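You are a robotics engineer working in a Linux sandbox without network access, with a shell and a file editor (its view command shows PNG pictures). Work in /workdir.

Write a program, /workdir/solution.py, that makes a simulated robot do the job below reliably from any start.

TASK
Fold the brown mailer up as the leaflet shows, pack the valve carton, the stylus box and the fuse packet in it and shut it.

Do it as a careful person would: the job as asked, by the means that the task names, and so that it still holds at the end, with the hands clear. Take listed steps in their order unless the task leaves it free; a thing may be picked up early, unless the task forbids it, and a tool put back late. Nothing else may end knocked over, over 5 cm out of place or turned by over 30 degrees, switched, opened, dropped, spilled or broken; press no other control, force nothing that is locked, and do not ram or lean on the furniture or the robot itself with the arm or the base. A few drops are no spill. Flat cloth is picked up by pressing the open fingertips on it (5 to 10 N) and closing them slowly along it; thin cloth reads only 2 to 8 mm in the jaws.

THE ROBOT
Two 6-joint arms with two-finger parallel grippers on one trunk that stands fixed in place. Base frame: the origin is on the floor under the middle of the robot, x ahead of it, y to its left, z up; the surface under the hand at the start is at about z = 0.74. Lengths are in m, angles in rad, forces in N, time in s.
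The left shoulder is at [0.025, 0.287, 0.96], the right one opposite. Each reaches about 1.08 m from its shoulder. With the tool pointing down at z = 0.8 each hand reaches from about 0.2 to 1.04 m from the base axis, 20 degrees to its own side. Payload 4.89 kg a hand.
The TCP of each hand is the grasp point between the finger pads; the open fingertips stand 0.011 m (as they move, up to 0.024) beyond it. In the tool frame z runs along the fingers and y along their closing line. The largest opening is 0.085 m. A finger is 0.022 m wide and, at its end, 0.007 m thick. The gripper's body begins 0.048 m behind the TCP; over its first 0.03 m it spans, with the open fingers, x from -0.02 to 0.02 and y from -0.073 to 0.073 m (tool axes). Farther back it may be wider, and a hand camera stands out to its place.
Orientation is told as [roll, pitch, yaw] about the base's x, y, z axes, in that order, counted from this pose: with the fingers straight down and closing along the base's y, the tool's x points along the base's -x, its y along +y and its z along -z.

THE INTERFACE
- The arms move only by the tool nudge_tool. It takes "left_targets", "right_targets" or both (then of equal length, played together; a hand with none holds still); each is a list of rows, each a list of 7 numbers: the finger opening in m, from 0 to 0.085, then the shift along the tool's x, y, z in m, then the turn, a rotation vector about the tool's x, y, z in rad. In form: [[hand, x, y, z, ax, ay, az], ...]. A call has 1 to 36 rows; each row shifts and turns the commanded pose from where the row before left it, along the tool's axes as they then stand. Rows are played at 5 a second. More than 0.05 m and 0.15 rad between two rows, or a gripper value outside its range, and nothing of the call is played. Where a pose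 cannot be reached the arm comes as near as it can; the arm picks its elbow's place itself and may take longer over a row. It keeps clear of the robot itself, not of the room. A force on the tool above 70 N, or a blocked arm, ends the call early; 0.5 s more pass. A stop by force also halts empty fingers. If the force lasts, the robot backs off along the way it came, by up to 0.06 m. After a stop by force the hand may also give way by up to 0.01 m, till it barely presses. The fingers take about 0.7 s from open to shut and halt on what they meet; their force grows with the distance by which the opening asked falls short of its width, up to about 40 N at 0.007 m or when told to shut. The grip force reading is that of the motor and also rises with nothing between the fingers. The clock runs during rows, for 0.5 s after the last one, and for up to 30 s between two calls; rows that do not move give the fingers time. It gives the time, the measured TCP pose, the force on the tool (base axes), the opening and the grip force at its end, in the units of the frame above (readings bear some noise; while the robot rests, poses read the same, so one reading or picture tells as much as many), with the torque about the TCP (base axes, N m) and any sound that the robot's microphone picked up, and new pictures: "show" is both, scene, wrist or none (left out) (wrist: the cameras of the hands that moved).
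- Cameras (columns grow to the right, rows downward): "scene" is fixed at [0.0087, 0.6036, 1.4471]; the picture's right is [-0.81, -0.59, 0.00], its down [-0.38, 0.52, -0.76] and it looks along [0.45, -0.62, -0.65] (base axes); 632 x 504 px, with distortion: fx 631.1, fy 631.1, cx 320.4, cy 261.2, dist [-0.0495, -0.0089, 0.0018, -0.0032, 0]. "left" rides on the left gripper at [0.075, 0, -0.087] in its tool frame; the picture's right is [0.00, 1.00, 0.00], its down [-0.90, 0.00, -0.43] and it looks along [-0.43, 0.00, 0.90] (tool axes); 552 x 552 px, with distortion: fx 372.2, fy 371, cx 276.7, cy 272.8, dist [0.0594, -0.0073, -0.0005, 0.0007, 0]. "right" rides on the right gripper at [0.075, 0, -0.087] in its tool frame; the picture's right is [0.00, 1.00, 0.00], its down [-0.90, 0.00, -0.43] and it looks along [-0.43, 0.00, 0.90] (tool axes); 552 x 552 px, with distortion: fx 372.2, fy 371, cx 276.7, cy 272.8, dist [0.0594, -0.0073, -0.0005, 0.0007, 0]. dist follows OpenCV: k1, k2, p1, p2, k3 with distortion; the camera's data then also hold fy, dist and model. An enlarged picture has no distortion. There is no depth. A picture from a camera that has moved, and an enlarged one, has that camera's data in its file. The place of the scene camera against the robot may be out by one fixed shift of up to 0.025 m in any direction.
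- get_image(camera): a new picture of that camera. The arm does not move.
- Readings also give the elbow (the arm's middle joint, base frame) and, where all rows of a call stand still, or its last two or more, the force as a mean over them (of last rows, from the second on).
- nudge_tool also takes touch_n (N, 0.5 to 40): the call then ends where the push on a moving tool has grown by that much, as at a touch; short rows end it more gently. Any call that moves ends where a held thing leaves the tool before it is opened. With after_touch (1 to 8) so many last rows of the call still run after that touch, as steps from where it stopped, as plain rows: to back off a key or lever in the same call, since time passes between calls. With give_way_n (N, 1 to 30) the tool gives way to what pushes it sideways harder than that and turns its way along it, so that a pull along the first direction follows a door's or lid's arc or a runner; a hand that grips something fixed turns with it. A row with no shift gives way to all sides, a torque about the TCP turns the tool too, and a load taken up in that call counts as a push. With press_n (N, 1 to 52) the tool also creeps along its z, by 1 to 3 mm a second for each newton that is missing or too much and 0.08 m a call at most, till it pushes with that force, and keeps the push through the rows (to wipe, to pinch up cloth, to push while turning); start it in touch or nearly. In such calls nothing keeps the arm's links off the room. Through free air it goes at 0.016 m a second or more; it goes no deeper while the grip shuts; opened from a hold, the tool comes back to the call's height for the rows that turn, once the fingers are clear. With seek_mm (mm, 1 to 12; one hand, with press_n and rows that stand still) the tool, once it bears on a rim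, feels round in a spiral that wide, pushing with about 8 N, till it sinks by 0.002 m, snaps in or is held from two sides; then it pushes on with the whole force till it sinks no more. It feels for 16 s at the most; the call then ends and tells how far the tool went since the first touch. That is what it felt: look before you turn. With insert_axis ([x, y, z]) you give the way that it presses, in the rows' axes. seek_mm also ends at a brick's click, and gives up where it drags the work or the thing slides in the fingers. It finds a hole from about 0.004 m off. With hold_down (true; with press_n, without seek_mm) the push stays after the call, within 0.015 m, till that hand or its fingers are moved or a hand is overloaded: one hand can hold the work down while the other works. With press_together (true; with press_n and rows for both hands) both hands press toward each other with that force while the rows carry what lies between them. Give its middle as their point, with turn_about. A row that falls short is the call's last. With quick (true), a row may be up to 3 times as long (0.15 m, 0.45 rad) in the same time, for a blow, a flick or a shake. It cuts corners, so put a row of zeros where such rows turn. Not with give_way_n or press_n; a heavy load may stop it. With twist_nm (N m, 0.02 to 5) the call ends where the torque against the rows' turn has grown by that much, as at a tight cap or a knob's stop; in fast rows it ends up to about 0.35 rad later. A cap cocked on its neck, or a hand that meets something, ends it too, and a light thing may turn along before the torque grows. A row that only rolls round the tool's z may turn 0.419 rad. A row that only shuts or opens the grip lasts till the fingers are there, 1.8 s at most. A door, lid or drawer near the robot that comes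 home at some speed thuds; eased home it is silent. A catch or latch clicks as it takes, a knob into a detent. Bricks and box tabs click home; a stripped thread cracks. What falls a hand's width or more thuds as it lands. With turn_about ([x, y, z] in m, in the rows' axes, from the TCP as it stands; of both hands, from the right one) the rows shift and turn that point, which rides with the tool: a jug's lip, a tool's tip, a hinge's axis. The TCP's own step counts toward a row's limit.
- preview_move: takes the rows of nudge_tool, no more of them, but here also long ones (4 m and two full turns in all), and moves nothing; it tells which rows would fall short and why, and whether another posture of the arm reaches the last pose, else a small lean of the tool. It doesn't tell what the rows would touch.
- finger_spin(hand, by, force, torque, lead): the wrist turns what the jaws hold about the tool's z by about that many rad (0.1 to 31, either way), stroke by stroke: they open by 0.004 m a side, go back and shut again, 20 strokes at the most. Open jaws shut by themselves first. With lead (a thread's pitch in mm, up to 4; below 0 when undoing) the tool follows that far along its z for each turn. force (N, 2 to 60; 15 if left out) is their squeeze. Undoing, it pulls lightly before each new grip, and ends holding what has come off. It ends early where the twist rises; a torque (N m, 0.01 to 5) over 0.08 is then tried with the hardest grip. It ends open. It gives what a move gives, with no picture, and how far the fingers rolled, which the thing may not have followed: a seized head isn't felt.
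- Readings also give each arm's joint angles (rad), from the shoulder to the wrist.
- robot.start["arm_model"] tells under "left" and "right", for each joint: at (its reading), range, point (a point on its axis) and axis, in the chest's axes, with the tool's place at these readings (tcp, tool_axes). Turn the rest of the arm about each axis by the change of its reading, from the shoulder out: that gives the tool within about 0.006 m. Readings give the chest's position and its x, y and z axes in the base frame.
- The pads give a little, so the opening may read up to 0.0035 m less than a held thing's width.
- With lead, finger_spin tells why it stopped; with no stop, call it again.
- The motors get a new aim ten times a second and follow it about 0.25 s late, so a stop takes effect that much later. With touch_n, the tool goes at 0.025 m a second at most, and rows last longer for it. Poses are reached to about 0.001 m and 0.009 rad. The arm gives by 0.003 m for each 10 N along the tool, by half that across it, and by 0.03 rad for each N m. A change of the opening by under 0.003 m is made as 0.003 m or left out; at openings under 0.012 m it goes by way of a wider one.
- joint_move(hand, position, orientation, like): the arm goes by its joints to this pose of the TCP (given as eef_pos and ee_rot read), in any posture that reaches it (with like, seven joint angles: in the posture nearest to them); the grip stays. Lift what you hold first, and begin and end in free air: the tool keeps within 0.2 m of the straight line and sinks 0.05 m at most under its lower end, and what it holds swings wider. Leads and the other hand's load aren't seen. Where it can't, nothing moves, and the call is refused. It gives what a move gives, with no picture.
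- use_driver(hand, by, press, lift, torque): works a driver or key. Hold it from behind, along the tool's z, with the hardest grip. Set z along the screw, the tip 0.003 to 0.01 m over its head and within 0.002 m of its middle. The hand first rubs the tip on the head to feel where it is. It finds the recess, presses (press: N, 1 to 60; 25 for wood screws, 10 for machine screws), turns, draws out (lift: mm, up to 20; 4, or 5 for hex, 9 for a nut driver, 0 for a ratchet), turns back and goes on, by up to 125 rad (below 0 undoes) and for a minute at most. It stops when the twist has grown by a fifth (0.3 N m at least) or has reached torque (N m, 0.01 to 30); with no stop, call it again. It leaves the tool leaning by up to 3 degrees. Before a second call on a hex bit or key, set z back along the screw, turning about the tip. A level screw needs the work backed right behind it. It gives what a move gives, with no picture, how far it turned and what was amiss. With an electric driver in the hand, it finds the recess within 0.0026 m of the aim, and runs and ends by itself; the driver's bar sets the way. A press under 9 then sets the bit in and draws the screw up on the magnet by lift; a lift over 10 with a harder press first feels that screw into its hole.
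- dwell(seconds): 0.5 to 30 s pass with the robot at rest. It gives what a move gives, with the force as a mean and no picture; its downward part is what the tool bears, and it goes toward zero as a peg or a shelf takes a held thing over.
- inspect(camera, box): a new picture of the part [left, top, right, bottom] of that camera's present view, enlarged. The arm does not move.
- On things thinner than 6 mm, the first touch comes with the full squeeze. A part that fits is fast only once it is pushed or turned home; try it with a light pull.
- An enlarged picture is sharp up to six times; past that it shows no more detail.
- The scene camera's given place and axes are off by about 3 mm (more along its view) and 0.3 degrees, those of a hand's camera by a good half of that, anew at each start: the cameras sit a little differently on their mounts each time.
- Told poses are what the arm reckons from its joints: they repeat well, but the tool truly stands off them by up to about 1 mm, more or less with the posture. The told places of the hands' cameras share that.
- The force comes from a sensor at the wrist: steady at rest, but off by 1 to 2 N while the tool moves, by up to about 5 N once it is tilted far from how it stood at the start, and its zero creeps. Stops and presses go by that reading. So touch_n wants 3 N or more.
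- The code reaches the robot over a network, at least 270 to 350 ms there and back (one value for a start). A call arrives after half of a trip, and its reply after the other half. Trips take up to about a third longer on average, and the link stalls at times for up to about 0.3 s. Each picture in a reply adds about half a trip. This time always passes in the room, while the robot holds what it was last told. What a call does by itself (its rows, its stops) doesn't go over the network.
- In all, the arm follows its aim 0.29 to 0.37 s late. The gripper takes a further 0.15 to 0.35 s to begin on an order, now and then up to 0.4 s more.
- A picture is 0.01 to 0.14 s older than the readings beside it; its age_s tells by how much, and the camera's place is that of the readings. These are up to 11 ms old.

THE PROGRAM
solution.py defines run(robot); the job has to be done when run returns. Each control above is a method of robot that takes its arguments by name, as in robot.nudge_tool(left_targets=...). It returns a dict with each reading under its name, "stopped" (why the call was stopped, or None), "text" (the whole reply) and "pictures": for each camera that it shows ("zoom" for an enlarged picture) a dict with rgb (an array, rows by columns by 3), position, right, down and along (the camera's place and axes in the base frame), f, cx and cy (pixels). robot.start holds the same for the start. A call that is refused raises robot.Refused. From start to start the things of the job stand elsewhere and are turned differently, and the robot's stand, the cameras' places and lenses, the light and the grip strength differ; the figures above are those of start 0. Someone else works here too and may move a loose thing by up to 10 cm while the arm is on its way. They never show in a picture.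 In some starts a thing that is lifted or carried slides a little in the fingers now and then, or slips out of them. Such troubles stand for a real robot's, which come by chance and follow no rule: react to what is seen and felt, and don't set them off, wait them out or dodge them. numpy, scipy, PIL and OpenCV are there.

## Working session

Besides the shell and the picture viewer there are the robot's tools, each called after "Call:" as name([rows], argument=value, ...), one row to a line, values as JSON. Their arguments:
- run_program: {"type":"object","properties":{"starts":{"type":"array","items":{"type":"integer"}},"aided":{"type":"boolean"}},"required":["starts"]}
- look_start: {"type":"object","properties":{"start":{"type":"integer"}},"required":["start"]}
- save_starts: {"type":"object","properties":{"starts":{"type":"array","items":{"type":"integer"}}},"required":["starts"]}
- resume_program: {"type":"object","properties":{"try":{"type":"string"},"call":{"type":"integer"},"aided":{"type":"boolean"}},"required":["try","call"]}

Start 0 reads:
time_s: 0.0
left_eef_pos: [0.6265, 0.1329, 1.0114]
left_ee_rot: [0.0, 0.002, 0.002]
left_ft_force: [0.0, 0.0, 0.0]
left_moment: [0.0, 0.0, 0.0]
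left_width: 0.0853
left_finger_force: 0.0
left_joint angles: [0.257, 0.346, 0.0, 1.499, 1.845, 1.569, 0.257]
left_elbow: [0.1969, 0.3768, 1.3599]
right_eef_pos: [0.4806, -0.389, 1.0789]
right_ee_rot: [-0.002, 0.0, 0.0]
right_ft_force: [0.0, 0.0, 0.0]
right_moment: [0.0, 0.0, 0.0]
right_width: 0.0853
right_finger_force: 0.0
right_joint angles: [-0.25, -0.209, 0.0, 1.922, 1.712, 1.573, -0.25]
right_elbow: [-0.0241, -0.3908, 1.376]
chest position: [-0.0, 0.0002, 0.96]
chest axes: [[1.0, 0.0004, 0.0], [-0.0004, 1.0, 0.0], [0.0, 0.0, 1.0]]
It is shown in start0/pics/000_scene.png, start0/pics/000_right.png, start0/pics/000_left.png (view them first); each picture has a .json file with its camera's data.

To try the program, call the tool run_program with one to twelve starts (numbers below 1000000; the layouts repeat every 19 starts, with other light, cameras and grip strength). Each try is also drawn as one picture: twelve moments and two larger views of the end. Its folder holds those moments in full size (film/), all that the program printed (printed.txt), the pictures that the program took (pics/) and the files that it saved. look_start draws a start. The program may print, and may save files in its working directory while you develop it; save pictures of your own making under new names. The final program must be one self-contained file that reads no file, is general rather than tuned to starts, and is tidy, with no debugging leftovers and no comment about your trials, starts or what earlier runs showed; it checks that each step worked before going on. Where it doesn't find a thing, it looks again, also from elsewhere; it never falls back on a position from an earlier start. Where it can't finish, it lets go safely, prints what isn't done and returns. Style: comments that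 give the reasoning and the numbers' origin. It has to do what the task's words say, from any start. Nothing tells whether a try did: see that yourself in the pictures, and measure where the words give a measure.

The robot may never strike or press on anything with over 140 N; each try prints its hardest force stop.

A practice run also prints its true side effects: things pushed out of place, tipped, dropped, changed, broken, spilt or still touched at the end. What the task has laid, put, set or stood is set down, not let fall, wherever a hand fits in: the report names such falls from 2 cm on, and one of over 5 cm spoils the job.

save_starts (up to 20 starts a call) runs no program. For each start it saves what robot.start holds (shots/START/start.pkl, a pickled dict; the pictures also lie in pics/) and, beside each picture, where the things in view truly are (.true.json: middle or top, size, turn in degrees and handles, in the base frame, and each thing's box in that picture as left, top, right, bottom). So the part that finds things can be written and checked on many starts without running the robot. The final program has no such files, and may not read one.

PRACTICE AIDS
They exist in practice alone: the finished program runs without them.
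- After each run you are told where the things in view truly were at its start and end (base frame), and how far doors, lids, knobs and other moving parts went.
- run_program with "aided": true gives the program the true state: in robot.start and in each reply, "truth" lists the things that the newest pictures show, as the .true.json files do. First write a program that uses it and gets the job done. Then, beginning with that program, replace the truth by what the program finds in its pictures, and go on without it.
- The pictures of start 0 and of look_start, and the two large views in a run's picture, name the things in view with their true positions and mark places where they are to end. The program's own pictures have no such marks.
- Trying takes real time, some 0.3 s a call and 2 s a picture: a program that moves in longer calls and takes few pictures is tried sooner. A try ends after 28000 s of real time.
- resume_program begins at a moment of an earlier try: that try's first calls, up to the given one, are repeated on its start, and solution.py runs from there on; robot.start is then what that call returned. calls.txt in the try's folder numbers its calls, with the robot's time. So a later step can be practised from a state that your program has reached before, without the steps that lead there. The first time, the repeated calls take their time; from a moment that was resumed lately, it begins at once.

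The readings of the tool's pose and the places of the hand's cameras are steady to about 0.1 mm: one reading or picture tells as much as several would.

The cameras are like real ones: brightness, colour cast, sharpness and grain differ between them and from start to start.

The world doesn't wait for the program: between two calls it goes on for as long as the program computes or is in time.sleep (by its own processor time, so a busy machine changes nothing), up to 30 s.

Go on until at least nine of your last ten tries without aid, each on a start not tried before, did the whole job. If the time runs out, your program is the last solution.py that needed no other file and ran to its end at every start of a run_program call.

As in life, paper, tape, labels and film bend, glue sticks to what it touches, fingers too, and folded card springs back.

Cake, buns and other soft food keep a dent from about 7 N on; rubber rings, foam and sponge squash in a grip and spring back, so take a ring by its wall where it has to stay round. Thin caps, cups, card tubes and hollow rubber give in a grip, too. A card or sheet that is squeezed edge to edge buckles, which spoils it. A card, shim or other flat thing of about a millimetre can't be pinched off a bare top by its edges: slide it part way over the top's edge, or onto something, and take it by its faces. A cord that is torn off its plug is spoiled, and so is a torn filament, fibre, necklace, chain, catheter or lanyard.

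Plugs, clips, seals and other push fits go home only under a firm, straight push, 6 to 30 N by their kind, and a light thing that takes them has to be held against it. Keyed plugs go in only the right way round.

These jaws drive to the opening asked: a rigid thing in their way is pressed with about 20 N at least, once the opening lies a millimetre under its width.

```bash
cd /workdir; ls -laR . | head -50; cat start0/pics/*.json; nproc; free -g; python3 -c "import cv2,scipy,numpy;print(cv2.__version__,scipy.__version__,numpy.__version__)"; pip list 2>/dev/null
```

```text
.:
total 16
drwxr-xr-x  4 agent agent 4096 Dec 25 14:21 .
drwxr-xr-x 22 root  root  4096 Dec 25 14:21 ..
drwxr-xr-x  2 agent agent 4096 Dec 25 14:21 pics
drwxr-xr-x  3 agent agent 4096 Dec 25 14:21 start0

./pics:
total 8
drwxr-xr-x 2 agent agent 4096 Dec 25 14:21 .
drwxr-xr-x 4 agent agent 4096 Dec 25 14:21 ..

./start0:
total 12
drwxr-xr-x 3 agent agent 4096 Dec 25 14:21 .
drwxr-xr-x 4 agent agent 4096 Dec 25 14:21 ..
drwxr-xr-x 2 agent agent 4096 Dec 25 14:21 pics

./start0/pics:
total 1072
drwxr-xr-x 2 agent agent   4096 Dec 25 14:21 .
drwxr-xr-x 3 agent agent   4096 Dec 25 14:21 ..
-rw-r--r-- 1 agent agent    273 Jan  1  1970 000_left.json
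-rw-r--r-- 1 agent agent 345842 Jan  1  1970 000_left.png
-rw-r--r-- 1 agent agent    277 Jan  1  1970 000_right.json
-rw-r--r-- 1 agent agent 329192 Jan  1  1970 000_right.png
-rw-r--r-- 1 agent agent    279 Jan  1  1970 000_scene.json
-rw-r--r-- 1 agent agent 395141 Jan  1  1970 000_scene.png
{"position": [0.5512, 0.133, 1.0991], "right": [-0.0029, 1.0, 0.0003], "down": [0.9035, 0.0026, 0.4287], "along": [0.4287, 0.0015, -0.9035], "f": 372.2, "cx": 276.7, "cy": 272.8, "fy": 371.0, "dist": [0.0594, -0.0073, -0.0005, 0.0007, 0], "model": "radial", "age_s": 0.082}{"position": [0.4068, -0.3893, 1.1657], "right": [-0.0019, 1.0, -0.0013], "down": [0.9025, 0.0024, 0.4306], "along": [0.4306, -0.0004, -0.9025], "f": 372.2, "cx": 276.7, "cy": 272.8, "fy": 371.0, "dist": [0.0594, -0.0073, -0.0005, 0.0007, 0], "model": "radial", "age_s": 0.078}{"position": [0.0087, 0.6036, 1.4471], "right": [-0.8081, -0.5891, 0.0], "down": [-0.3811, 0.5228, -0.7625], "along": [0.4492, -0.6162, -0.6469], "f": 631.1, "cx": 320.4, "cy": 261.2, "fy": 631.1, "dist": [-0.0495, -0.0089, 0.0018, -0.0032, 0], "model": "radial", "age_s": 0.083}2
               total        used        free      shared  buff/cache   available
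Mem:               3           0           3           0           0           3
Swap:              0           0           0
4.12.0 1.16.1 2.3.5
```

View /workdir/start0/pics/000_scene.png

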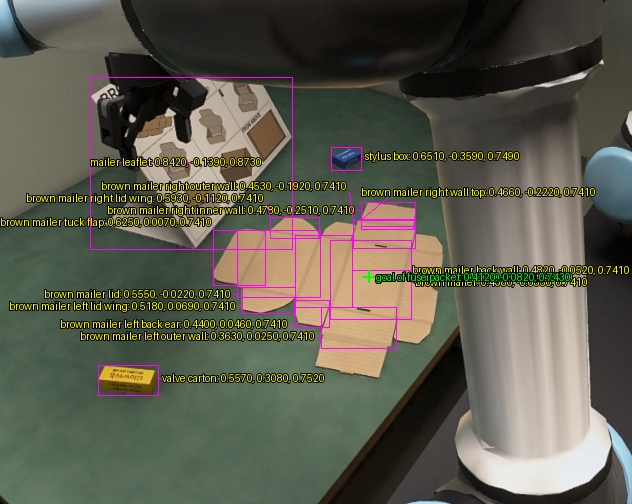

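View /workdir/start0/pics/000_left.png

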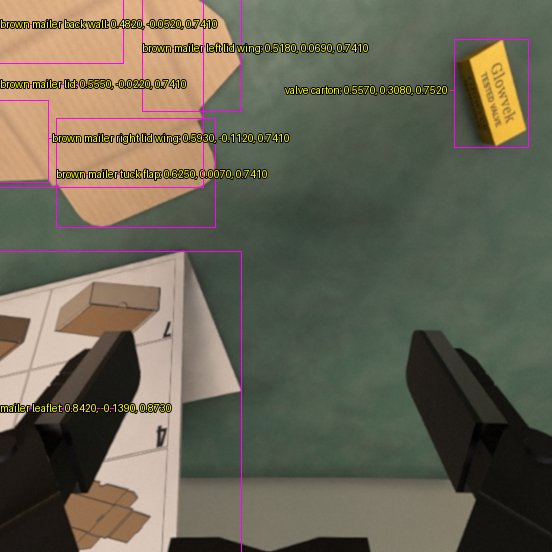

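View /workdir/start0/pics/000_right.png

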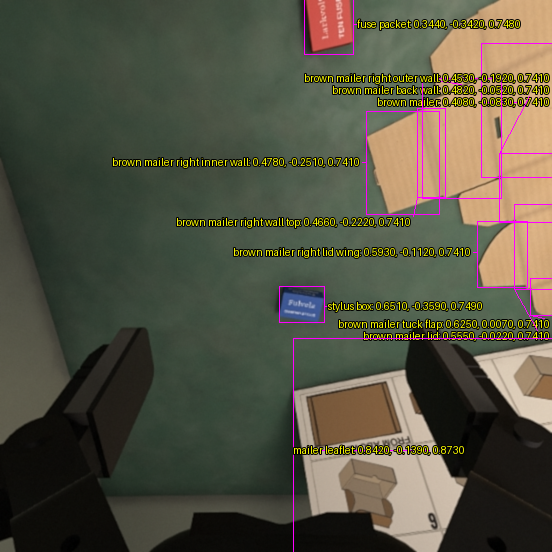

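Call:
save_starts(starts=[0,1,2,3,4,5,6,7,8,9,10,11,12,13,14,15,16,17,18])

```text
shots/0: start.pkl, pics/000_scene.true.json, pics/000_right.true.json, pics/000_left.true.json
shots/1: start.pkl, pics/000_scene.true.json, pics/000_right.true.json, pics/000_left.true.json
shots/2: start.pkl, pics/000_scene.true.json, pics/000_right.true.json, pics/000_left.true.json
shots/3: start.pkl, pics/000_scene.true.json, pics/000_right.true.json, pics/000_left.true.json
shots/4: start.pkl, pics/000_scene.true.json, pics/000_right.true.json, pics/000_left.true.json
shots/5: start.pkl, pics/000_scene.true.json, pics/000_right.true.json, pics/000_left.true.json
shots/6: start.pkl, pics/000_scene.true.json, pics/000_right.true.json, pics/000_left.true.json
shots/7: start.pkl, pics/000_scene.true.json, pics/000_right.true.json, pics/000_left.true.json
shots/8: start.pkl, pics/000_scene.true.json, pics/000_right.true.json, pics/000_left.true.json
shots/9: start.pkl, pics/000_scene.true.json, pics/000_right.true.json, pics/000_left.true.json
shots/10: start.pkl, pics/000_scene.true.json, pics/000_right.true.json, pics/000_left.true.json
shots/11: start.pkl, pics/000_scene.true.json, pics/000_right.true.json, pics/000_left.true.json
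shots/12: start.pkl, pics/000_scene.true.json, pics/000_right.true.json, pics/000_left.true.json
shots/13: start.pkl, pics/000_scene.true.json, pics/000_right.true.json, pics/000_left.true.json
shots/14: start.pkl, pics/000_scene.true.json, pics/000_right.true.json, pics/000_left.true.json
shots/15: start.pkl, pics/000_scene.true.json, pics/000_right.true.json, pics/000_left.true.json
shots/16: start.pkl, pics/000_scene.true.json, pics/000_right.true.json, pics/000_left.true.json
shots/17: start.pkl, pics/000_scene.true.json, pics/000_right.true.json, pics/000_left.true.json
shots/18: start.pkl, pics/000_scene.true.json, pics/000_right.true.json, pics/000_left.true.json
```

Call:
look_start(start=1)

```text
time_s: 0.0
left_eef_pos: [0.6621, 0.1897, 1.0151]
left_ee_rot: [0.0, 0.0, 0.0]
left_ft_force: [0.0, 0.0, 0.0]
left_moment: [0.0, 0.0, 0.0]
left_width: 0.0853
left_finger_force: 0.1
left_joint angles: [0.157, 0.365, 0.0, 1.464, 1.829, 1.571, 0.157]
left_elbow: [0.2081, 0.3899, 1.357]
right_eef_pos: [0.5455, -0.3329, 0.9932]
right_ee_rot: [0.0, 0.001, 0.002]
right_ft_force: [0.0, 0.0, 0.0]
right_moment: [0.0, 0.0, 0.0]
right_width: 0.0853
right_finger_force: 0.0
right_joint angles: [-0.098, 0.03, 0.0, 1.932, 1.96, 1.571, -0.099]
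right_elbow: [0.073, -0.4139, 1.3848]
chest position: [0.0001, 0.0001, 0.9601]
chest axes: [[1.0, 0.0004, 0.0], [-0.0004, 1.0, 0.0], [0.0, 0.0, 1.0]]
pictures: runs/002_start1/pics/000_scene.png, runs/002_start1/pics/000_right.png, runs/002_start1/pics/000_left.png
```

```bash
cd /workdir; cat shots/0/pics/000_scene.true.json; echo; cat shots/0/pics/000_right.true.json; echo; python3 -c "
import pickle
d=pickle.load(open('shots/0/start.pkl','rb'))
for k,v in d.items():
    if k!='pictures': print(k,':',v)
print({k:{a:(b if a!='rgb' else b.shape) for a,b in v.items()} for k,v in d['pictures'].items()})
"
```

```text
{"time_s": 0.0, "things": [{"name": "brown mailer", "centre": [0.408, -0.083, 0.741], "size": [0.176, 0.103, 0.003], "yaw": -67.0, "tilt": 0, "foot_top_z": [0.74, 0.743], "box": [330, 240, 411, 319]}, {"name": "valve carton", "centre": [0.557, 0.308, 0.752], "size": [0.072, 0.024, 0.024], "yaw": 30.0, "tilt": 0, "foot_top_z": [0.74, 0.764], "box": [98, 365, 158, 395]}, {"name": "brown mailer inside", "top": [0.412, -0.082, 0.743], "size": [0.132, 0.076], "yaw": -67.0}, {"name": "stylus box", "centre": [0.651, -0.359, 0.749], "size": [0.052, 0.036, 0.018], "yaw": 80.0, "tilt": 0, "foot_top_z": [0.74, 0.758], "box": [331, 147, 361, 170]}, {"name": "fuse packet", "centre": [0.344, -0.342, 0.748], "size": [0.046, 0.038, 0.017], "yaw": -169.0, "tilt": 0, "foot_top_z": [0.74, 0.757]}, {"name": "brown mailer tuck flap", "centre": [0.625, 0.007, 0.741], "handles": [[0.641, 0.014, 0.741]], "moves": "turns", "axis": [0.39, -0.92, 0.0], "pivot": [0.601, -0.003, 0.741], "now": -0.0, "shut_open": [90.0, 0.0], "box": [213, 230, 265, 285]}, {"name": "brown mailer left lid wing", "centre": [0.518, 0.069, 0.741], "handles": [[0.519, 0.091, 0.741]], "moves": "turns", "axis":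 [0.92, 0.39, 0.0], "pivot": [0.524, 0.048, 0.741], "now": 0.0, "shut_open": [90.0, 0.0], "box": [242, 287, 295, 313]}, {"name": "brown mailer lid", "centre": [0.555, -0.022, 0.741], "moves": "turns", "axis": [0.39, -0.92, 0.0], "pivot": [0.509, -0.041, 0.741], "now": -0.0, "shut_open": [90.0, 0.0], "box": [237, 230, 320, 297]}, {"name": "brown mailer left back ear", "centre": [0.44, 0.046, 0.741], "handles": [[0.43, 0.06, 0.741]], "moves": "turns", "axis": [0.92, 0.39, 0.0], "pivot": [0.45, 0.026, 0.741], "now": 0.0, "shut_open": [90.0, 0.0], "box": [294, 300, 329, 327]}, {"name": "brown mailer back wall", "centre": [0.482, -0.052, 0.741], "moves": "turns", "axis": [0.39, -0.92, 0.0], "pivot": [0.456, -0.064, 0.741], "now": -0.0, "shut_open": [90.0, 0.0], "box": [295, 235, 352, 307]}, {"name": "brown mailer right inner wall", "centre": [0.478, -0.251, 0.741], "handles": [[0.486, -0.27, 0.741]], "moves": "turns", "axis": [-0.92, -0.39, 0.0], "pivot": [0.467, -0.225, 0.741], "now": -0.0, "shut_open": [90.0, 0.0], "box": [361, 202, 415, 226]}, {"name": "brown mailer right lid wing", "centre": [0.593, -0.112, 0.741], "handles": [[0.61, -0.127, 0.741]], "moves": "turns", "axis": [-0.92, -0.39, 0.0], "pivot": [0.583, -0.094, 0.741], "now": 0.0, "shut_open": [90.0, 0.0], "box": [270, 217, 319, 238]}, {"name": "brown mailer right wall top", "centre": [0.466, -0.222, 0.741], "moves": "turns", "axis": [-0.92, -0.39, 0.0], "pivot": [0.464, -0.219, 0.741], "now": -0.0, "shut_open": [90.0, 0.0], "box": [361, 219, 414, 229]}, {"name": "brown mailer right outer wall", "centre": [0.453, -0.192, 0.741], "moves": "turns", "axis": [-0.92, -0.39, 0.0], "pivot": [0.442, -0.165, 0.741], "now": -0.0, "shut_open": [90.0, 0.0], "box": [353, 220, 415, 248]}, {"name": "mailer leaflet", "centre":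 [0.842, -0.139, 0.873], "size": [0.42, 0.193, 0.265], "yaw": -75.0, "tilt": 0, "foot_top_z": [0.74, 1.005], "box": [90, 77, 292, 249]}, {"name": "brown mailer left outer wall", "centre": [0.363, 0.025, 0.741], "moves": "turns", "axis": [0.92, 0.39, 0.0], "pivot": [0.374, -0.002, 0.741], "now": -0.0, "shut_open": [90.0, 0.0], "box": [321, 307, 396, 348]}]}
{"time_s": 0.0, "things": [{"name": "brown mailer", "centre": [0.408, -0.083, 0.741], "size": [0.176, 0.103, 0.003], "yaw": -67.0, "tilt": 0, "foot_top_z": [0.74, 0.743], "box": [481, 43, 564, 177]}, {"name": "valve carton", "centre": [0.557, 0.308, 0.752], "size": [0.072, 0.024, 0.024], "yaw": 30.0, "tilt": 0, "foot_top_z": [0.74, 0.764]}, {"name": "brown mailer inside", "top": [0.412, -0.082, 0.743], "size": [0.132, 0.076], "yaw": -67.0}, {"name": "stylus box", "centre": [0.651, -0.359, 0.749], "size": [0.052, 0.036, 0.018], "yaw": 80.0, "tilt": 0, "foot_top_z": [0.74, 0.758], "box": [279, 286, 324, 322]}, {"name": "fuse packet", "centre": [0.344, -0.342, 0.748], "size": [0.046, 0.038, 0.017], "yaw": -169.0, "tilt": 0, "foot_top_z": [0.74, 0.757], "box": [304, -9, 353, 54]}, {"name": "brown mailer tuck flap", "centre": [0.625, 0.007, 0.741], "handles": [[0.641, 0.014, 0.741]], "moves": "turns", "axis": [0.39, -0.92, 0.0], "pivot": [0.601, -0.003, 0.741], "now": -0.0, "shut_open": [90.0, 0.0], "box": [530, 278, 559, 315]}, {"name": "brown mailer left lid wing", "centre": [0.518, 0.069, 0.741], "handles": [[0.519, 0.091, 0.741]], "moves": "turns", "axis": [0.92, 0.39, 0.0], "pivot": [0.524, 0.048, 0.741], "now": 0.0, "shut_open": [90.0, 0.0]}, {"name": "brown mailer lid", "centre": [0.555, -0.022, 0.741], "moves": "turns", "axis": [0.39, -0.92, 0.0], "pivot": [0.509, -0.041, 0.741], "now": -0.0, "shut_open": [90.0, 0.0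], "box": [514, 204, 560, 289]}, {"name": "brown mailer left back ear", "centre": [0.44, 0.046, 0.741], "handles": [[0.43, 0.06, 0.741]], "moves": "turns", "axis": [0.92, 0.39, 0.0], "pivot": [0.45, 0.026, 0.741], "now": 0.0, "shut_open": [90.0, 0.0]}, {"name": "brown mailer back wall", "centre": [0.482, -0.052, 0.741], "moves": "turns", "axis": [0.39, -0.92, 0.0], "pivot": [0.456, -0.064, 0.741], "now": -0.0, "shut_open": [90.0, 0.0], "box": [499, 153, 560, 222]}, {"name": "brown mailer right inner wall", "centre": [0.478, -0.251, 0.741], "handles": [[0.486, -0.27, 0.741]], "moves": "turns", "axis": [-0.92, -0.39, 0.0], "pivot": [0.467, -0.225, 0.741], "now": -0.0, "shut_open": [90.0, 0.0], "box": [366, 111, 439, 214]}, {"name": "brown mailer right lid wing", "centre": [0.593, -0.112, 0.741], "handles": [[0.61, -0.127, 0.741]], "moves": "turns", "axis": [-0.92, -0.39, 0.0], "pivot": [0.583, -0.094, 0.741], "now": 0.0, "shut_open": [90.0, 0.0], "box": [477, 221, 527, 287]}, {"name": "brown mailer right wall top", "centre": [0.466, -0.222, 0.741], "moves": "turns", "axis": [-0.92, -0.39, 0.0], "pivot": [0.464, -0.219, 0.741], "now": -0.0, "shut_open": [90.0, 0.0], "box": [417, 108, 445, 197]}, {"name": "brown mailer right outer wall", "centre": [0.453, -0.192, 0.741], "moves": "turns", "axis": [-0.92, -0.39, 0.0], "pivot": [0.442, -0.165, 0.741], "now": -0.0, "shut_open": [90.0, 0.0], "box": [422, 78, 501, 198]}, {"name": "mailer leaflet", "centre": [0.842, -0.139, 0.873], "size": [0.42, 0.193, 0.265], "yaw": -75.0, "tilt": 0, "foot_top_z": [0.74, 1.005], "box": [293, 338, 566, 561]}, {"name": "brown mailer left outer wall", "centre": [0.363, 0.025, 0.741], "moves": "turns", "axis": [0.92, 0.39, 0.0], "pivot": [0.374, -0.002, 0.741], "now": -0.0, "shut_open": [90.0, 0.0]}]}
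stopped : None
text : time_s: 0.0
left_eef_pos: [0.6265, 0.1329, 1.0114]
left_ee_rot: [0.0, 0.002, 0.002]
left_ft_force: [0.0, 0.0, 0.0]
left_moment: [0.0, 0.0, 0.0]
left_width: 0.0853
left_finger_force: 0.0
left_joint angles: [0.257, 0.346, 0.0, 1.499, 1.845, 1.569, 0.257]
left_elbow: [0.1969, 0.3768, 1.3599]
right_eef_pos: [0.4806, -0.389, 1.0789]
right_ee_rot: [-0.002, 0.0, 0.0]
right_ft_force: [0.0, 0.0, 0.0]
right_moment: [0.0, 0.0, 0.0]
right_width: 0.0853
right_finger_force: 0.0
right_joint angles: [-0.25, -0.209, 0.0, 1.922, 1.712, 1.573, -0.25]
right_elbow: [-0.0241, -0.3908, 1.376]
chest position: [-0.0, 0.0002, 0.96]
chest axes: [[1.0, 0.0004, 0.0], [-0.0004, 1.0, 0.0], [0.0, 0.0, 1.0]]
time_s : 0.0
left_eef_pos : [0.6265, 0.1329, 1.0114]
left_ee_rot : [0.0, 0.002, 0.002]
left_ft_force : [0.0, 0.0, 0.0]
left_moment : [0.0, 0.0, 0.0]
left_width : 0.0853
left_finger_force : 0.0
left_joint angles : [0.257, 0.346, 0.0, 1.499, 1.845, 1.569, 0.257]
left_elbow : [0.1969, 0.3768, 1.3599]
right_eef_pos : [0.4806, -0.389, 1.0789]
right_ee_rot : [-0.002, 0.0, 0.0]
right_ft_force : [0.0, 0.0, 0.0]
right_moment : [0.0, 0.0, 0.0]
right_width : 0.0853
right_finger_force : 0.0
right_joint angles : [-0.25, -0.209, 0.0, 1.922, 1.712, 1.573, -0.25]
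right_elbow : [-0.0241, -0.3908, 1.376]
chest position : [-0.0, 0.0002, 0.96]
chest axes : [[1.0, 0.0004, 0.0], [-0.0004, 1.0, 0.0], [0.0, 0.0, 1.0]]
arm_model : {'left': {'at': [0.25639, 0.34575, 0.0, 1.49976, 1.84429, 1.56975, 0.25744], 'range': [[-2.96706, 2.96706], [-1.65806, 1.95477], [0.0, 0.0], [0.03491, 2.86234], [-1.15192, 4.76475], [-2.96706, 2.96706], [-3.05433, 3.05433]], 'point': [[0.06, 0.42, 0.0], [0.025, 0.2865, 0.0], [0.025, 0.2865, 0.0], [0.1976, 0.3767, 0.3998], [0.5625, 0.281, 0.2935], [0.5303, 0.1582, 0.2935], [0.6269, 0.1327, 0.1933]], 'axis': [[0.0, 0.0, -1.0], [0.2536, 0.9673, 0.0], [0.0, 0.0, 0.0], [0.2536, 0.9673, 0.0], [-0.2536, -0.9673, 0.0], [0.9673, -0.2536, -0.0013], [0.0016, 0.0007, 1.0]], 'slides': [False, False, False, False, False, False, False], 'tcp': [0.6267, 0.1326, 0.0513], 'tool_axes': [[-1.0, -0.001, 0.0016], [-0.001, 1.0, -0.0007], [-0.0016, -0.0007, -1.0]]}, 'right': {'at': [-0.24923, -0.20996, 0.0, 1.92073, 1.71199, 1.57272, -0.24906], 'range': [[-2.96706, 2.96706], [-1.65806, 1.95477], [0.0, 0.0], [0.03491, 2.86234], [-1.15192, 4.76475], [-2.96706, 2.96706], [-3.05433, 3.05433]], 'point': [[0.06, -0.42, 0.0], [0.094, -0.2863, 0.0], [0.094, -0.2863, 0.0], [-0.0241, -0.3914, 0.4157], [0.352, -0.4871, 0.361], [0.3834, -0.364, 0.361], [0.4803, -0.3889, 0.2611]], 'axis': [[0.0, 0.0, 1.0], [0.2466, 0.9691, 0.0], [0.0, 0.0, 0.0], [0.2466, 0.9691, 0.0], [-0.2466, -0.9691, 0.0], [-0.9691, 0.2466, -0.0011], [0.0006, -0.0022, -1.0]], 'slides': [False, False, False, False, False, False, False], 'tcp': [0.4804, -0.3892, 0.119], 'tool_axes': [[-1.0, 0.0001, -0.0006], [0.0001, 1.0, -0.0022], [0.0006, -0.0022, -1.0]]}}
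{'scene': {'position': array([0.0087, 0.6036, 1.4471]), 'right': array([-0.8081, -0.5891,  0.    ]), 'down': array([-0.3811,  0.5228, -0.7625]), 'along': array([ 0.4492, -0.6162, -0.6469]), 'f': 631.1, 'cx': 320.4, 'cy': 261.2, 'fy': 631.1, 'dist': array([-0.0495, -0.0089,  0.0018, -0.0032,  0.    ]), 'model': 'radial', 'age_s': 0.083, 'rgb': (504, 632, 3)}, 'right': {'position': array([ 0.4068, -0.3893,  1.1657]), 'right': array([-0.0019,  1.    , -0.0013]), 'down': array([0.9025, 0.0024, 0.4306]), 'along': array([ 4.306e-01, -4.000e-04, -9.025e-01]), 'f': 372.2, 'cx': 276.7, 'cy': 272.8, 'fy': 371.0, 'dist': array([ 0.0594, -0.0073, -0.0005,  0.0007,  0.    ]), 'model': 'radial', 'age_s': 0.078, 'rgb': (552, 552, 3)}, 'left': {'position': array([0.5512, 0.133 , 1.0991]), 'right': array([-2.9e-03,  1.0e+00,  3.0e-04]), 'down': array([0.9035, 0.0026, 0.4287]), 'along': array([ 0.4287,  0.0015, -0.9035]), 'f': 372.2, 'cx': 276.7, 'cy': 272.8, 'fy': 371.0, 'dist': array([ 0.0594, -0.0073, -0.0005,  0.0007,  0.    ]), 'model': 'radial', 'age_s': 0.082, 'rgb': (552, 552, 3)}}
```

```bash
cd /workdir; python3 -c "
import cv2,numpy as np
ims=[cv2.imread(f'shots/{i}/pics/000_scene.png') for i in range(19)]
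ims=[cv2.resize(cv2.putText(m,str(i),(10,40),0,1.4,(0,255,255),3),(474,378),interpolation=cv2.INTER_AREA) for i,m in enumerate(ims)]+[np.zeros((378,474,3),np.uint8)]
cv2.imwrite('pics/all_scene.png',np.vstack([np.hstack(ims[r*4:r*4+4]) for r in range(5)]))
"
```

```text
(no output)
```

View /workdir/pics/all_scene.png

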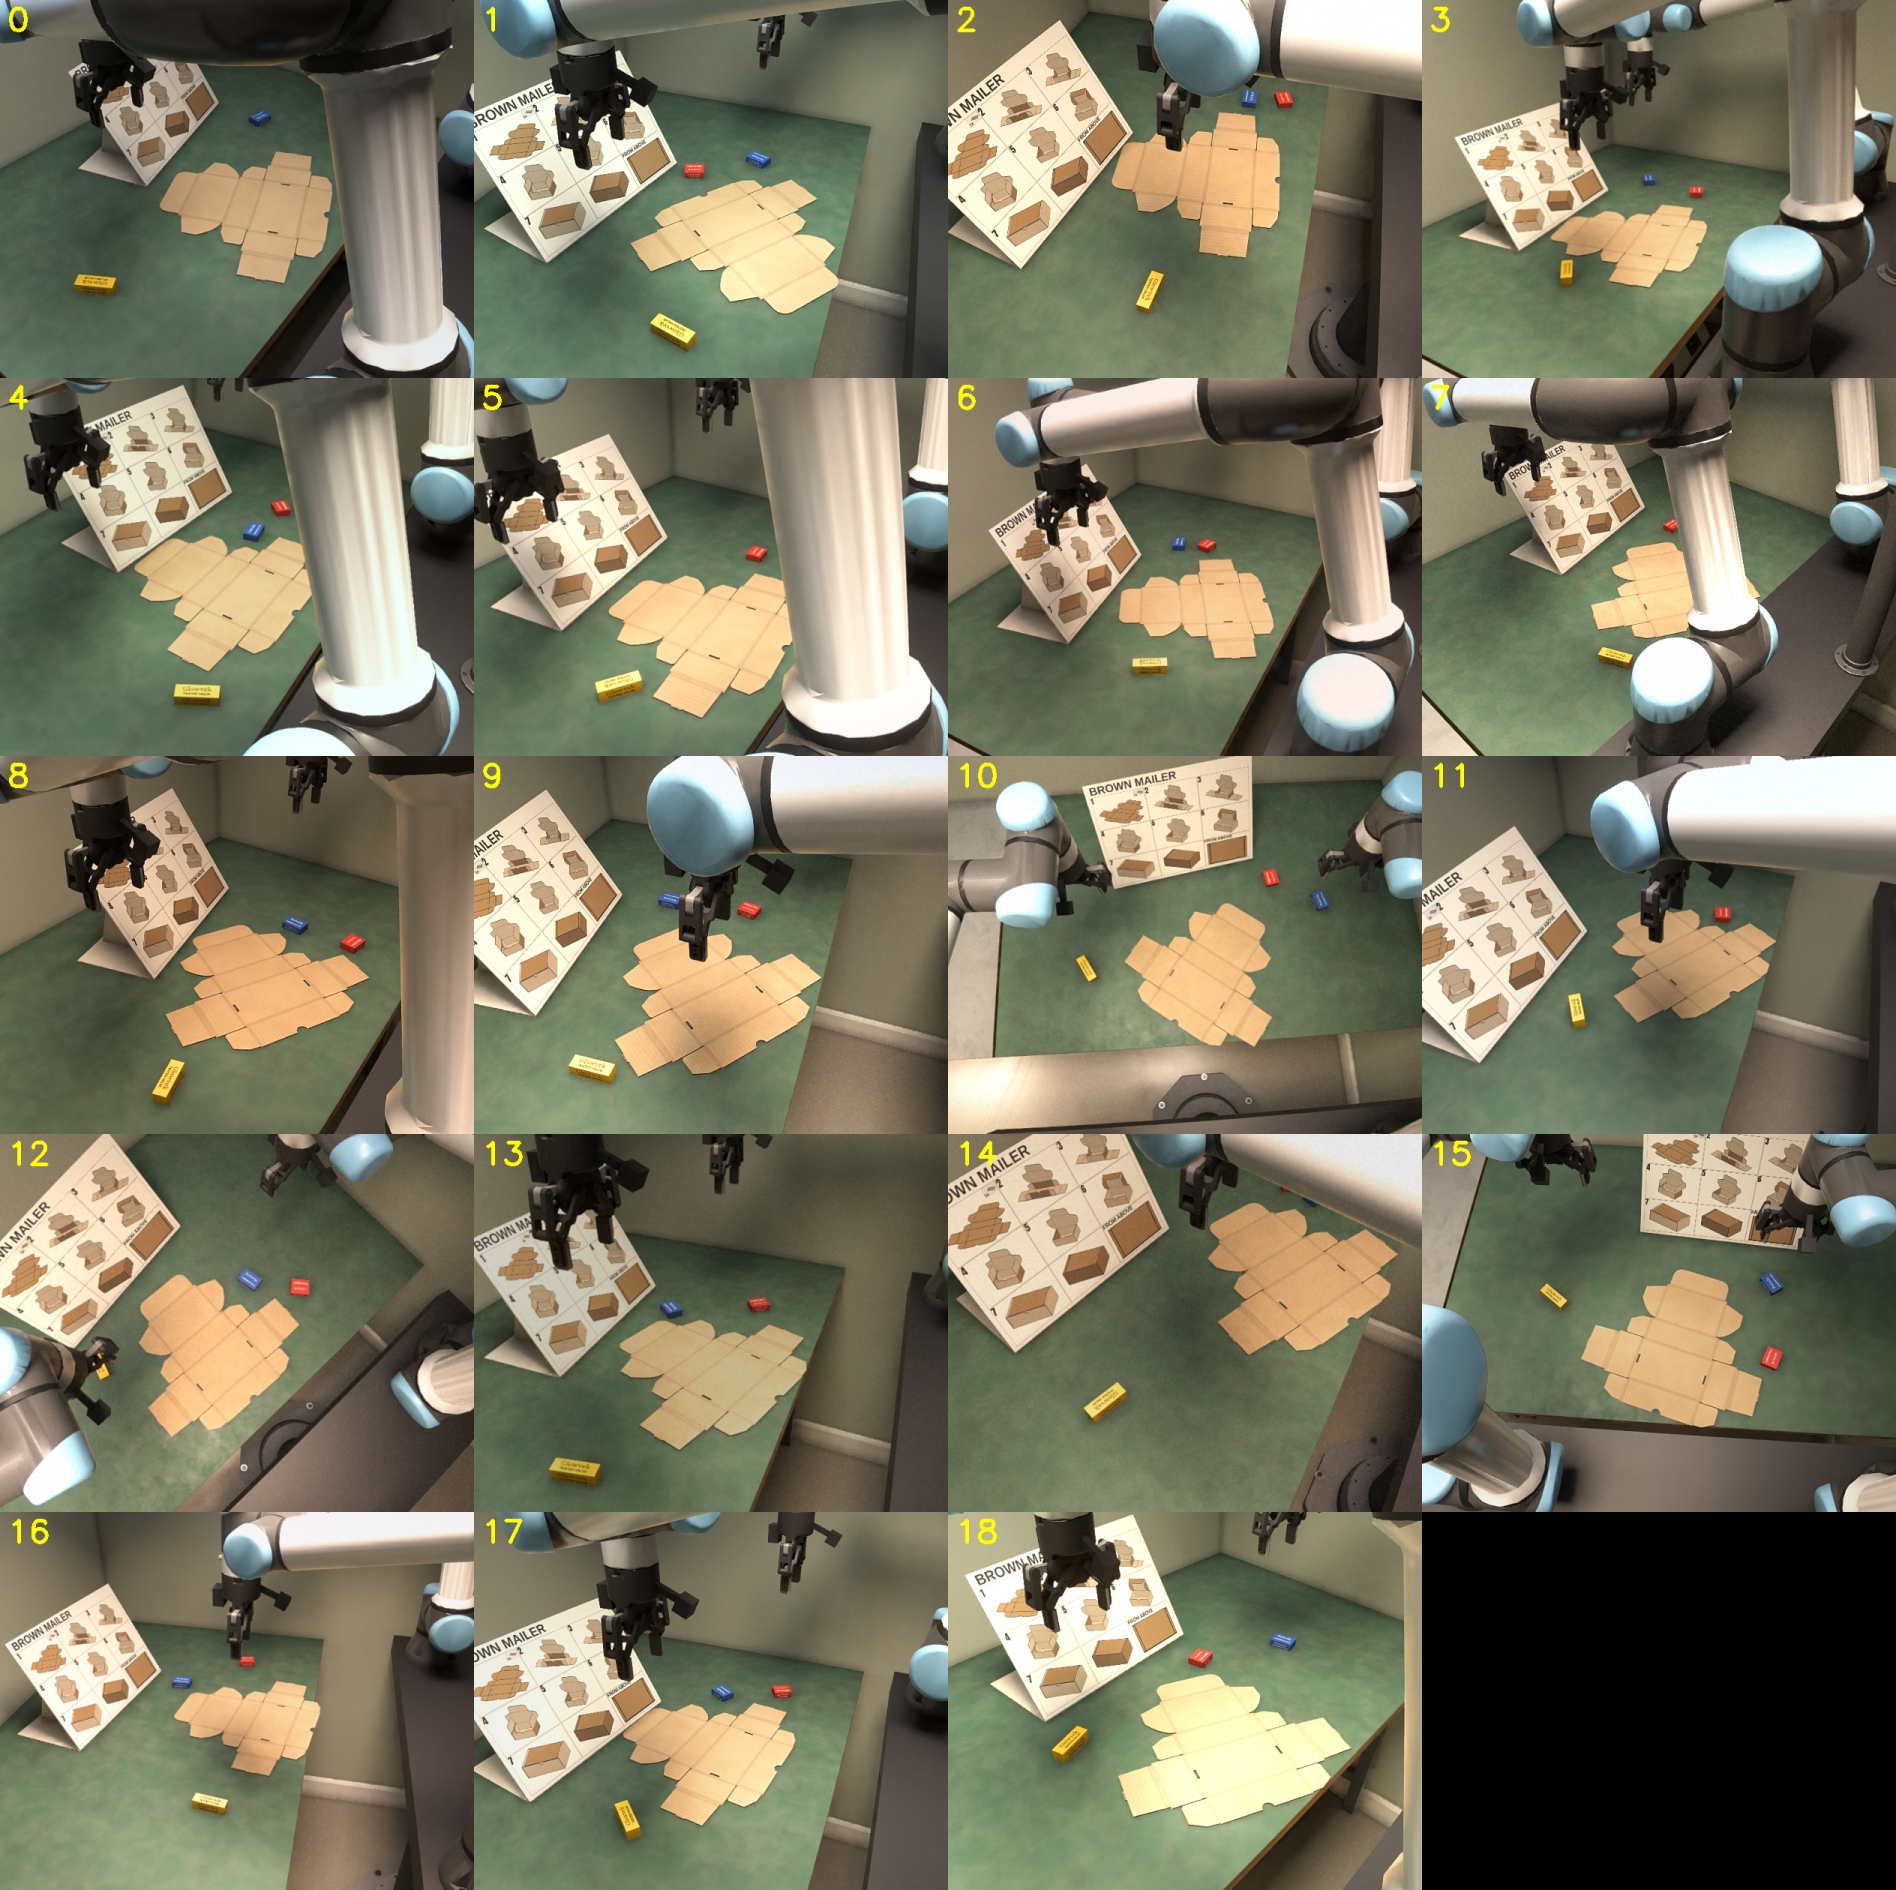

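```bash
cd /workdir; python3 -c "
import json,pickle,numpy as np
for i in range(19):
    T={}
    for c in ['scene','left','right']:
        for t in json.load(open(f'shots/{i}/pics/000_{c}.true.json'))['things']: T[t['name']]=t
    d=pickle.load(open(f'shots/{i}/start.pkl','rb'))
    def s(n):
        t=T.get(n)
        return '-' if t is None else f\"{t['centre']} {t['yaw']} {t['size']}\"
    print(i,'mailer',s('brown mailer'),'| inside',T['brown mailer inside']['size'],'| leaflet',s('mailer leaflet'))
    print('    ',s('valve carton'),'|',s('stylus box'),'|',s('fuse packet'))
    print('    L',d['left_eef_pos'],d['left_ee_rot'],'R',d['right_eef_pos'],d['right_ee_rot'],d['chest position'],d['pictures']['scene']['position'],d['pictures']['left']['f'],d['pictures']['left']['rgb'].shape, [n for n in T if 'mailer' not in n and n not in ('valve carton','stylus box','fuse packet')])
"

```

```text
0 mailer [0.408, -0.083, 0.741] -67.0 [0.176, 0.103, 0.003] | inside [0.132, 0.076] | leaflet [0.842, -0.139, 0.873] -75.0 [0.42, 0.193, 0.265]
     [0.557, 0.308, 0.752] 30.0 [0.072, 0.024, 0.024] | [0.651, -0.359, 0.749] 80.0 [0.052, 0.036, 0.018] | [0.344, -0.342, 0.748] -169.0 [0.046, 0.038, 0.017]
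    L [0.6265, 0.1329, 1.0114] [0.0, 0.002, 0.002] R [0.4806, -0.389, 1.0789] [-0.002, 0.0, 0.0] [-0.0, 0.0002, 0.96] [0.0087 0.6036 1.4471] 372.2 (552, 552, 3) []
1 mailer [0.532, -0.033, 0.741] 54.0 [0.176, 0.103, 0.003] | inside [0.132, 0.076] | leaflet [0.865, -0.006, 0.873] -101.0 [0.42, 0.193, 0.265]
     [0.517, 0.278, 0.752] -11.0 [0.072, 0.024, 0.024] | [0.543, -0.277, 0.749] -18.0 [0.052, 0.036, 0.018] | [0.673, -0.17, 0.748] 22.0 [0.046, 0.038, 0.017]
    L [0.6621, 0.1897, 1.0151] [0.0, 0.0, 0.0] R [0.5455, -0.3329, 0.9932] [0.0, 0.001, 0.002] [0.0001, 0.0001, 0.9601] [0.2883 0.6809 1.3644] 372.2 (552, 552, 3) []
2 mailer [0.479, -0.013, 0.741] -82.0 [0.176, 0.103, 0.003] | inside [0.132, 0.076] | leaflet -
     [0.555, 0.313, 0.752] 87.0 [0.072, 0.024, 0.024] | [0.491, -0.282, 0.749] 95.0 [0.052, 0.036, 0.018] | [0.405, -0.304, 0.748] -67.0 [0.046, 0.038, 0.017]
    L [0.522, 0.2041, 1.0797] [0.0, 0.0, 0.001] R [0.6557, -0.3163, 0.9842] [0.002, 0.0, 0.002] [0.0001, -0.0, 0.9599] [0.3793 0.6375 1.499 ] 372.2 (552, 552, 3) []
3 mailer [0.466, 0.004, 0.741] -76.0 [0.176, 0.103, 0.003] | inside [0.132, 0.076] | leaflet -
     [0.548, 0.249, 0.752] -52.0 [0.072, 0.024, 0.024] | [0.686, -0.328, 0.749] 125.0 [0.052, 0.036, 0.018] | [0.509, -0.31, 0.748] -66.0 [0.046, 0.038, 0.017]
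    L [0.5374, 0.1582, 1.0284] [0.002, 0.0, 0.0] R [0.7159, -0.3375, 1.0008] [0.0, 0.0, 0.002] [0.0001, 0.0001, 0.96] [-0.0744  0.9473  1.3252] 372.2 (552, 552, 3) []
4 mailer [0.371, -0.028, 0.741] -90.0 [0.176, 0.103, 0.003] | inside [0.132, 0.076] | leaflet [0.73, -0.148, 0.873] -93.0 [0.42, 0.193, 0.265]
     [0.309, 0.237, 0.752] -150.0 [0.072, 0.024, 0.024] | [0.472, -0.216, 0.749] -80.0 [0.052, 0.036, 0.018] | [0.468, -0.345, 0.748] -43.0 [0.046, 0.038, 0.017]
    L [0.6232, 0.1398, 0.9821] [-0.002, 0.0, 0.002] R [0.6404, -0.3717, 1.0079] [-0.004, 0.0, 0.002] [-0.0001, 0.0002, 0.9602] [0.0185 0.5846 1.396 ] 372.2 (552, 552, 3) []
5 mailer [0.346, -0.015, 0.741] -84.0 [0.176, 0.103, 0.003] | inside [0.132, 0.076] | leaflet [0.755, -0.018, 0.873] -80.0 [0.42, 0.193, 0.265]
     [0.424, 0.218, 0.752] 57.0 [0.072, 0.024, 0.024] | - | [0.45, -0.29, 0.748] -85.0 [0.046, 0.038, 0.017]
    L [0.6129, 0.1929, 0.9845] [0.0, -0.002, 0.0] R [0.6024, -0.3459, 1.0323] [0.0, 0.0, 0.0] [0.0, -0.0, 0.9602] [0.0097 0.5468 1.2994] 372.2 (552, 552, 3) []
6 mailer [0.418, -0.046, 0.741] -60.0 [0.176, 0.103, 0.003] | inside [0.132, 0.076] | leaflet [0.791, 0.068, 0.873] -82.0 [0.42, 0.193, 0.265]
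     [0.46, 0.251, 0.752] 29.0 [0.072, 0.024, 0.024] | [0.654, -0.255, 0.749] -68.0 [0.052, 0.036, 0.018] | [0.574, -0.282, 0.748] -100.0 [0.046, 0.038, 0.017]
    L [0.6492, 0.2276, 1.0171] [0.0, 0.0, 0.0] R [0.6289, -0.4123, 1.0714] [0.0, -0.002, 0.0] [-0.0001, -0.0001, 0.9599] [0.0469 0.9128 1.4805] 372.2 (552, 552, 3) []
7 mailer [0.356, 0.047, 0.741] -122.0 [0.176, 0.103, 0.003] | inside [0.132, 0.076] | leaflet [0.79, -0.019, 0.873] -79.0 [0.42, 0.193, 0.265]
     [0.324, 0.292, 0.752] -158.0 [0.072, 0.024, 0.024] | [0.499, -0.29, 0.749] 136.0 [0.052, 0.036, 0.018] | [0.588, -0.209, 0.748] 90.0 [0.046, 0.038, 0.017]
    L [0.6592, 0.244, 1.0435] [0.0, 0.0, 0.0] R [0.6811, -0.2879, 1.0661] [0.0, 0.0, 0.0] [-0.0001, -0.0001, 0.9599] [-0.2323  0.7907  1.5645] 372.2 (552, 552, 3) []
8 mailer [0.41, -0.042, 0.741] -118.0 [0.176, 0.103, 0.003] | inside [0.132, 0.076] | leaflet -
     [0.431, 0.241, 0.752] 107.0 [0.072, 0.024, 0.024] | [0.494, -0.285, 0.749] 174.0 [0.052, 0.036, 0.018] | [0.348, -0.292, 0.748] -100.0 [0.046, 0.038, 0.017]
    L [0.5891, 0.1516, 1.0088] [0.0, 0.0, 0.0] R [0.553, -0.412, 1.001] [0.002, 0.002, 0.002] [0.0001, 0.0, 0.96] [0.0553 0.5648 1.367 ] 372.2 (552, 552, 3) []
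9 mailer [0.605, 0.038, 0.741] -126.0 [0.176, 0.103, 0.003] | inside [0.132, 0.076] | leaflet -
     [0.763, 0.253, 0.752] -176.0 [0.072, 0.024, 0.024] | [0.845, -0.245, 0.749] -2.0 [0.052, 0.036, 0.018] | [0.65, -0.273, 0.748] -12.0 [0.046, 0.038, 0.017]
    L [0.5895, 0.1597, 1.0194] [0.0, -0.001, 0.002] R [0.5272, -0.2863, 1.0274] [0.001, 0.0, -0.002] [0.0, -0.0001, 0.9599] [0.4241 0.6082 1.3908] 372.2 (552, 552, 3) []
10 mailer [0.489, 0.022, 0.741] -127.0 [0.176, 0.103, 0.003] | inside [0.132, 0.076] | leaflet [0.929, 0.05, 0.873] -80.0 [0.42, 0.193, 0.265]
     [0.562, 0.316, 0.752] -151.0 [0.072, 0.024, 0.024] | [0.721, -0.353, 0.749] 15.0 [0.052, 0.036, 0.018] | [0.801, -0.218, 0.748] -170.0 [0.046, 0.038, 0.017]
    L [0.669, 0.2601, 1.0266] [0.0, 0.0, 0.0] R [0.6983, -0.3288, 0.9775] [0.0, 0.0, 0.0] [0.0, -0.0, 0.9599] [0.339  0.0517 1.7557] 372.2 (552, 552, 3) []
11 mailer [0.54, -0.103, 0.741] -121.0 [0.176, 0.103, 0.003] | inside [0.132, 0.076] | leaflet -
     [0.736, 0.123, 0.752] -53.0 [0.072, 0.024, 0.024] | [0.762, -0.325, 0.749] 107.0 [0.052, 0.036, 0.018] | [0.545, -0.308, 0.748] -74.0 [0.046, 0.038, 0.017]
    L [0.5541, 0.0842, 1.0127] [0.0, 0.0, 0.0] R [0.4884, -0.3369, 1.056] [0.0, 0.0, 0.0] [0.0, 0.0, 0.9602] [0.3763 0.5904 1.4312] 372.2 (552, 552, 3) []
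12 mailer [0.411, -0.024, 0.741] -92.0 [0.176, 0.103, 0.003] | inside [0.132, 0.076] | leaflet -
     [0.623, 0.198, 0.752] 164.0 [0.072, 0.024, 0.024] | [0.527, -0.221, 0.749] -169.0 [0.052, 0.036, 0.018] | [0.425, -0.3, 0.748] 42.0 [0.046, 0.038, 0.017]
    L [0.5346, 0.1683, 1.0309] [0.0, 0.0, 0.0] R [0.5829, -0.3748, 0.9825] [0.0, 0.0, 0.0] [0.0002, 0.0002, 0.96] [ 3.3520e-01 -1.1000e-03  1.7184e+00] 372.2 (552, 552, 3) []
13 mailer [0.471, -0.025, 0.741] -106.0 [0.176, 0.103, 0.003] | inside [0.132, 0.076] | leaflet -
     [0.604, 0.297, 0.752] -168.0 [0.072, 0.024, 0.024] | [0.697, -0.204, 0.749] 142.0 [0.052, 0.036, 0.018] | [0.508, -0.308, 0.748] 38.0 [0.046, 0.038, 0.017]
    L [0.6006, 0.1974, 1.076] [0.0, 0.002, 0.0] R [0.6018, -0.3213, 1.0338] [0.0, 0.001, 0.002] [-0.0001, -0.0001, 0.9601] [0.2254 0.6608 1.3132] 372.2 (552, 552, 3) []
14 mailer [0.417, -0.084, 0.741] -115.0 [0.176, 0.103, 0.003] | inside [0.132, 0.076] | leaflet -
     [0.636, 0.332, 0.752] 72.0 [0.072, 0.024, 0.024] | [0.504, -0.334, 0.749] -114.0 [0.052, 0.036, 0.018] | [0.578, -0.347, 0.748] -54.0 [0.046, 0.038, 0.017]
    L [0.5461, 0.1281, 1.0811] [-0.001, -0.002, 0.002] R [0.522, -0.4131, 0.9937] [0.0, 0.0, 0.0] [0.0002, -0.0, 0.9601] [0.3267 0.5843 1.5332] 372.2 (552, 552, 3) []
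15 mailer [0.319, 0.042, 0.741] -105.0 [0.176, 0.103, 0.003] | inside [0.132, 0.076] | leaflet [0.774, -0.069, 0.873] -93.0 [0.42, 0.193, 0.265]
     [0.48, 0.341, 0.752] -127.0 [0.072, 0.024, 0.024] | [0.558, -0.199, 0.749] 36.0 [0.052, 0.036, 0.018] | [0.359, -0.194, 0.748] 159.0 [0.046, 0.038, 0.017]
    L [0.6023, 0.2785, 1.0456] [0.0, 0.0, 0.0] R [0.5332, -0.1731, 0.9927] [0.0, 0.0, 0.0] [-0.0002, -0.0002, 0.96] [0.0627 0.0397 1.7088] 372.2 (552, 552, 3) []
16 mailer [0.492, -0.049, 0.741] -97.0 [0.176, 0.103, 0.003] | inside [0.132, 0.076] | leaflet -
     [0.576, 0.289, 0.752] 174.0 [0.072, 0.024, 0.024] | [0.785, -0.185, 0.749] -177.0 [0.052, 0.036, 0.018] | [0.621, -0.353, 0.748] 12.0 [0.046, 0.038, 0.017]
    L [0.5462, 0.1286, 1.0519] [0.0, 0.0, 0.002] R [0.5717, -0.2689, 1.0662] [0.0, 0.0, 0.0] [-0.0002, -0.0002, 0.96] [0.3731 1.0147 1.5146] 372.2 (552, 552, 3) []
17 mailer [0.468, -0.125, 0.741] -96.0 [0.176, 0.103, 0.003] | inside [0.132, 0.076] | leaflet -
     [0.57, 0.134, 0.752] -40.0 [0.072, 0.024, 0.024] | [0.582, -0.343, 0.749] -31.0 [0.052, 0.036, 0.018] | [0.437, -0.414, 0.748] -152.0 [0.046, 0.038, 0.017]
    L [0.5579, 0.0501, 1.0314] [0.0, 0.0, 0.0] R [0.4275, -0.3625, 1.0594] [0.0, -0.001, 0.0] [-0.0, -0.0, 0.96] [0.2229 0.5341 1.3199] 372.2 (552, 552, 3) []
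18 mailer [0.431, 0.066, 0.741] -114.0 [0.176, 0.103, 0.003] | inside [0.132, 0.076] | leaflet [0.881, 0.048, 0.873] -85.0 [0.42, 0.193, 0.265]
     [0.673, 0.254, 0.752] -73.0 [0.072, 0.024, 0.024] | [0.602, -0.309, 0.749] -167.0 [0.052, 0.036, 0.018] | [0.697, -0.118, 0.748] -77.0 [0.046, 0.038, 0.017]
    L [0.6494, 0.2076, 1.0105] [-0.001, 0.002, 0.004] R [0.6089, -0.2422, 1.0067] [0.0, 0.0, 0.0] [0.0, -0.0, 0.9601] [0.1008 0.5334 1.3632] 372.2 (552, 552, 3) []
```

```bash
cd /workdir; cat > solution.py <<'E'
import numpy as np
def run(robot):
    import json
    print(json.dumps(robot.start.get('truth')))
    r=robot.inspect(camera='scene',box=[170,0,410,190])
    r=robot.inspect(camera='scene',box=[180,40,300,130])
    r=robot.inspect(camera='scene',box=[280,20,400,110])
    r=robot.inspect(camera='scene',box=[200,90,320,180])
    r=robot.inspect(camera='scene',box=[290,80,410,170])
    r=robot.inspect(camera='scene',box=[220,180,450,400])
    print(r['text'])
    print(dir(robot))
E
```

```text
(no output)
```

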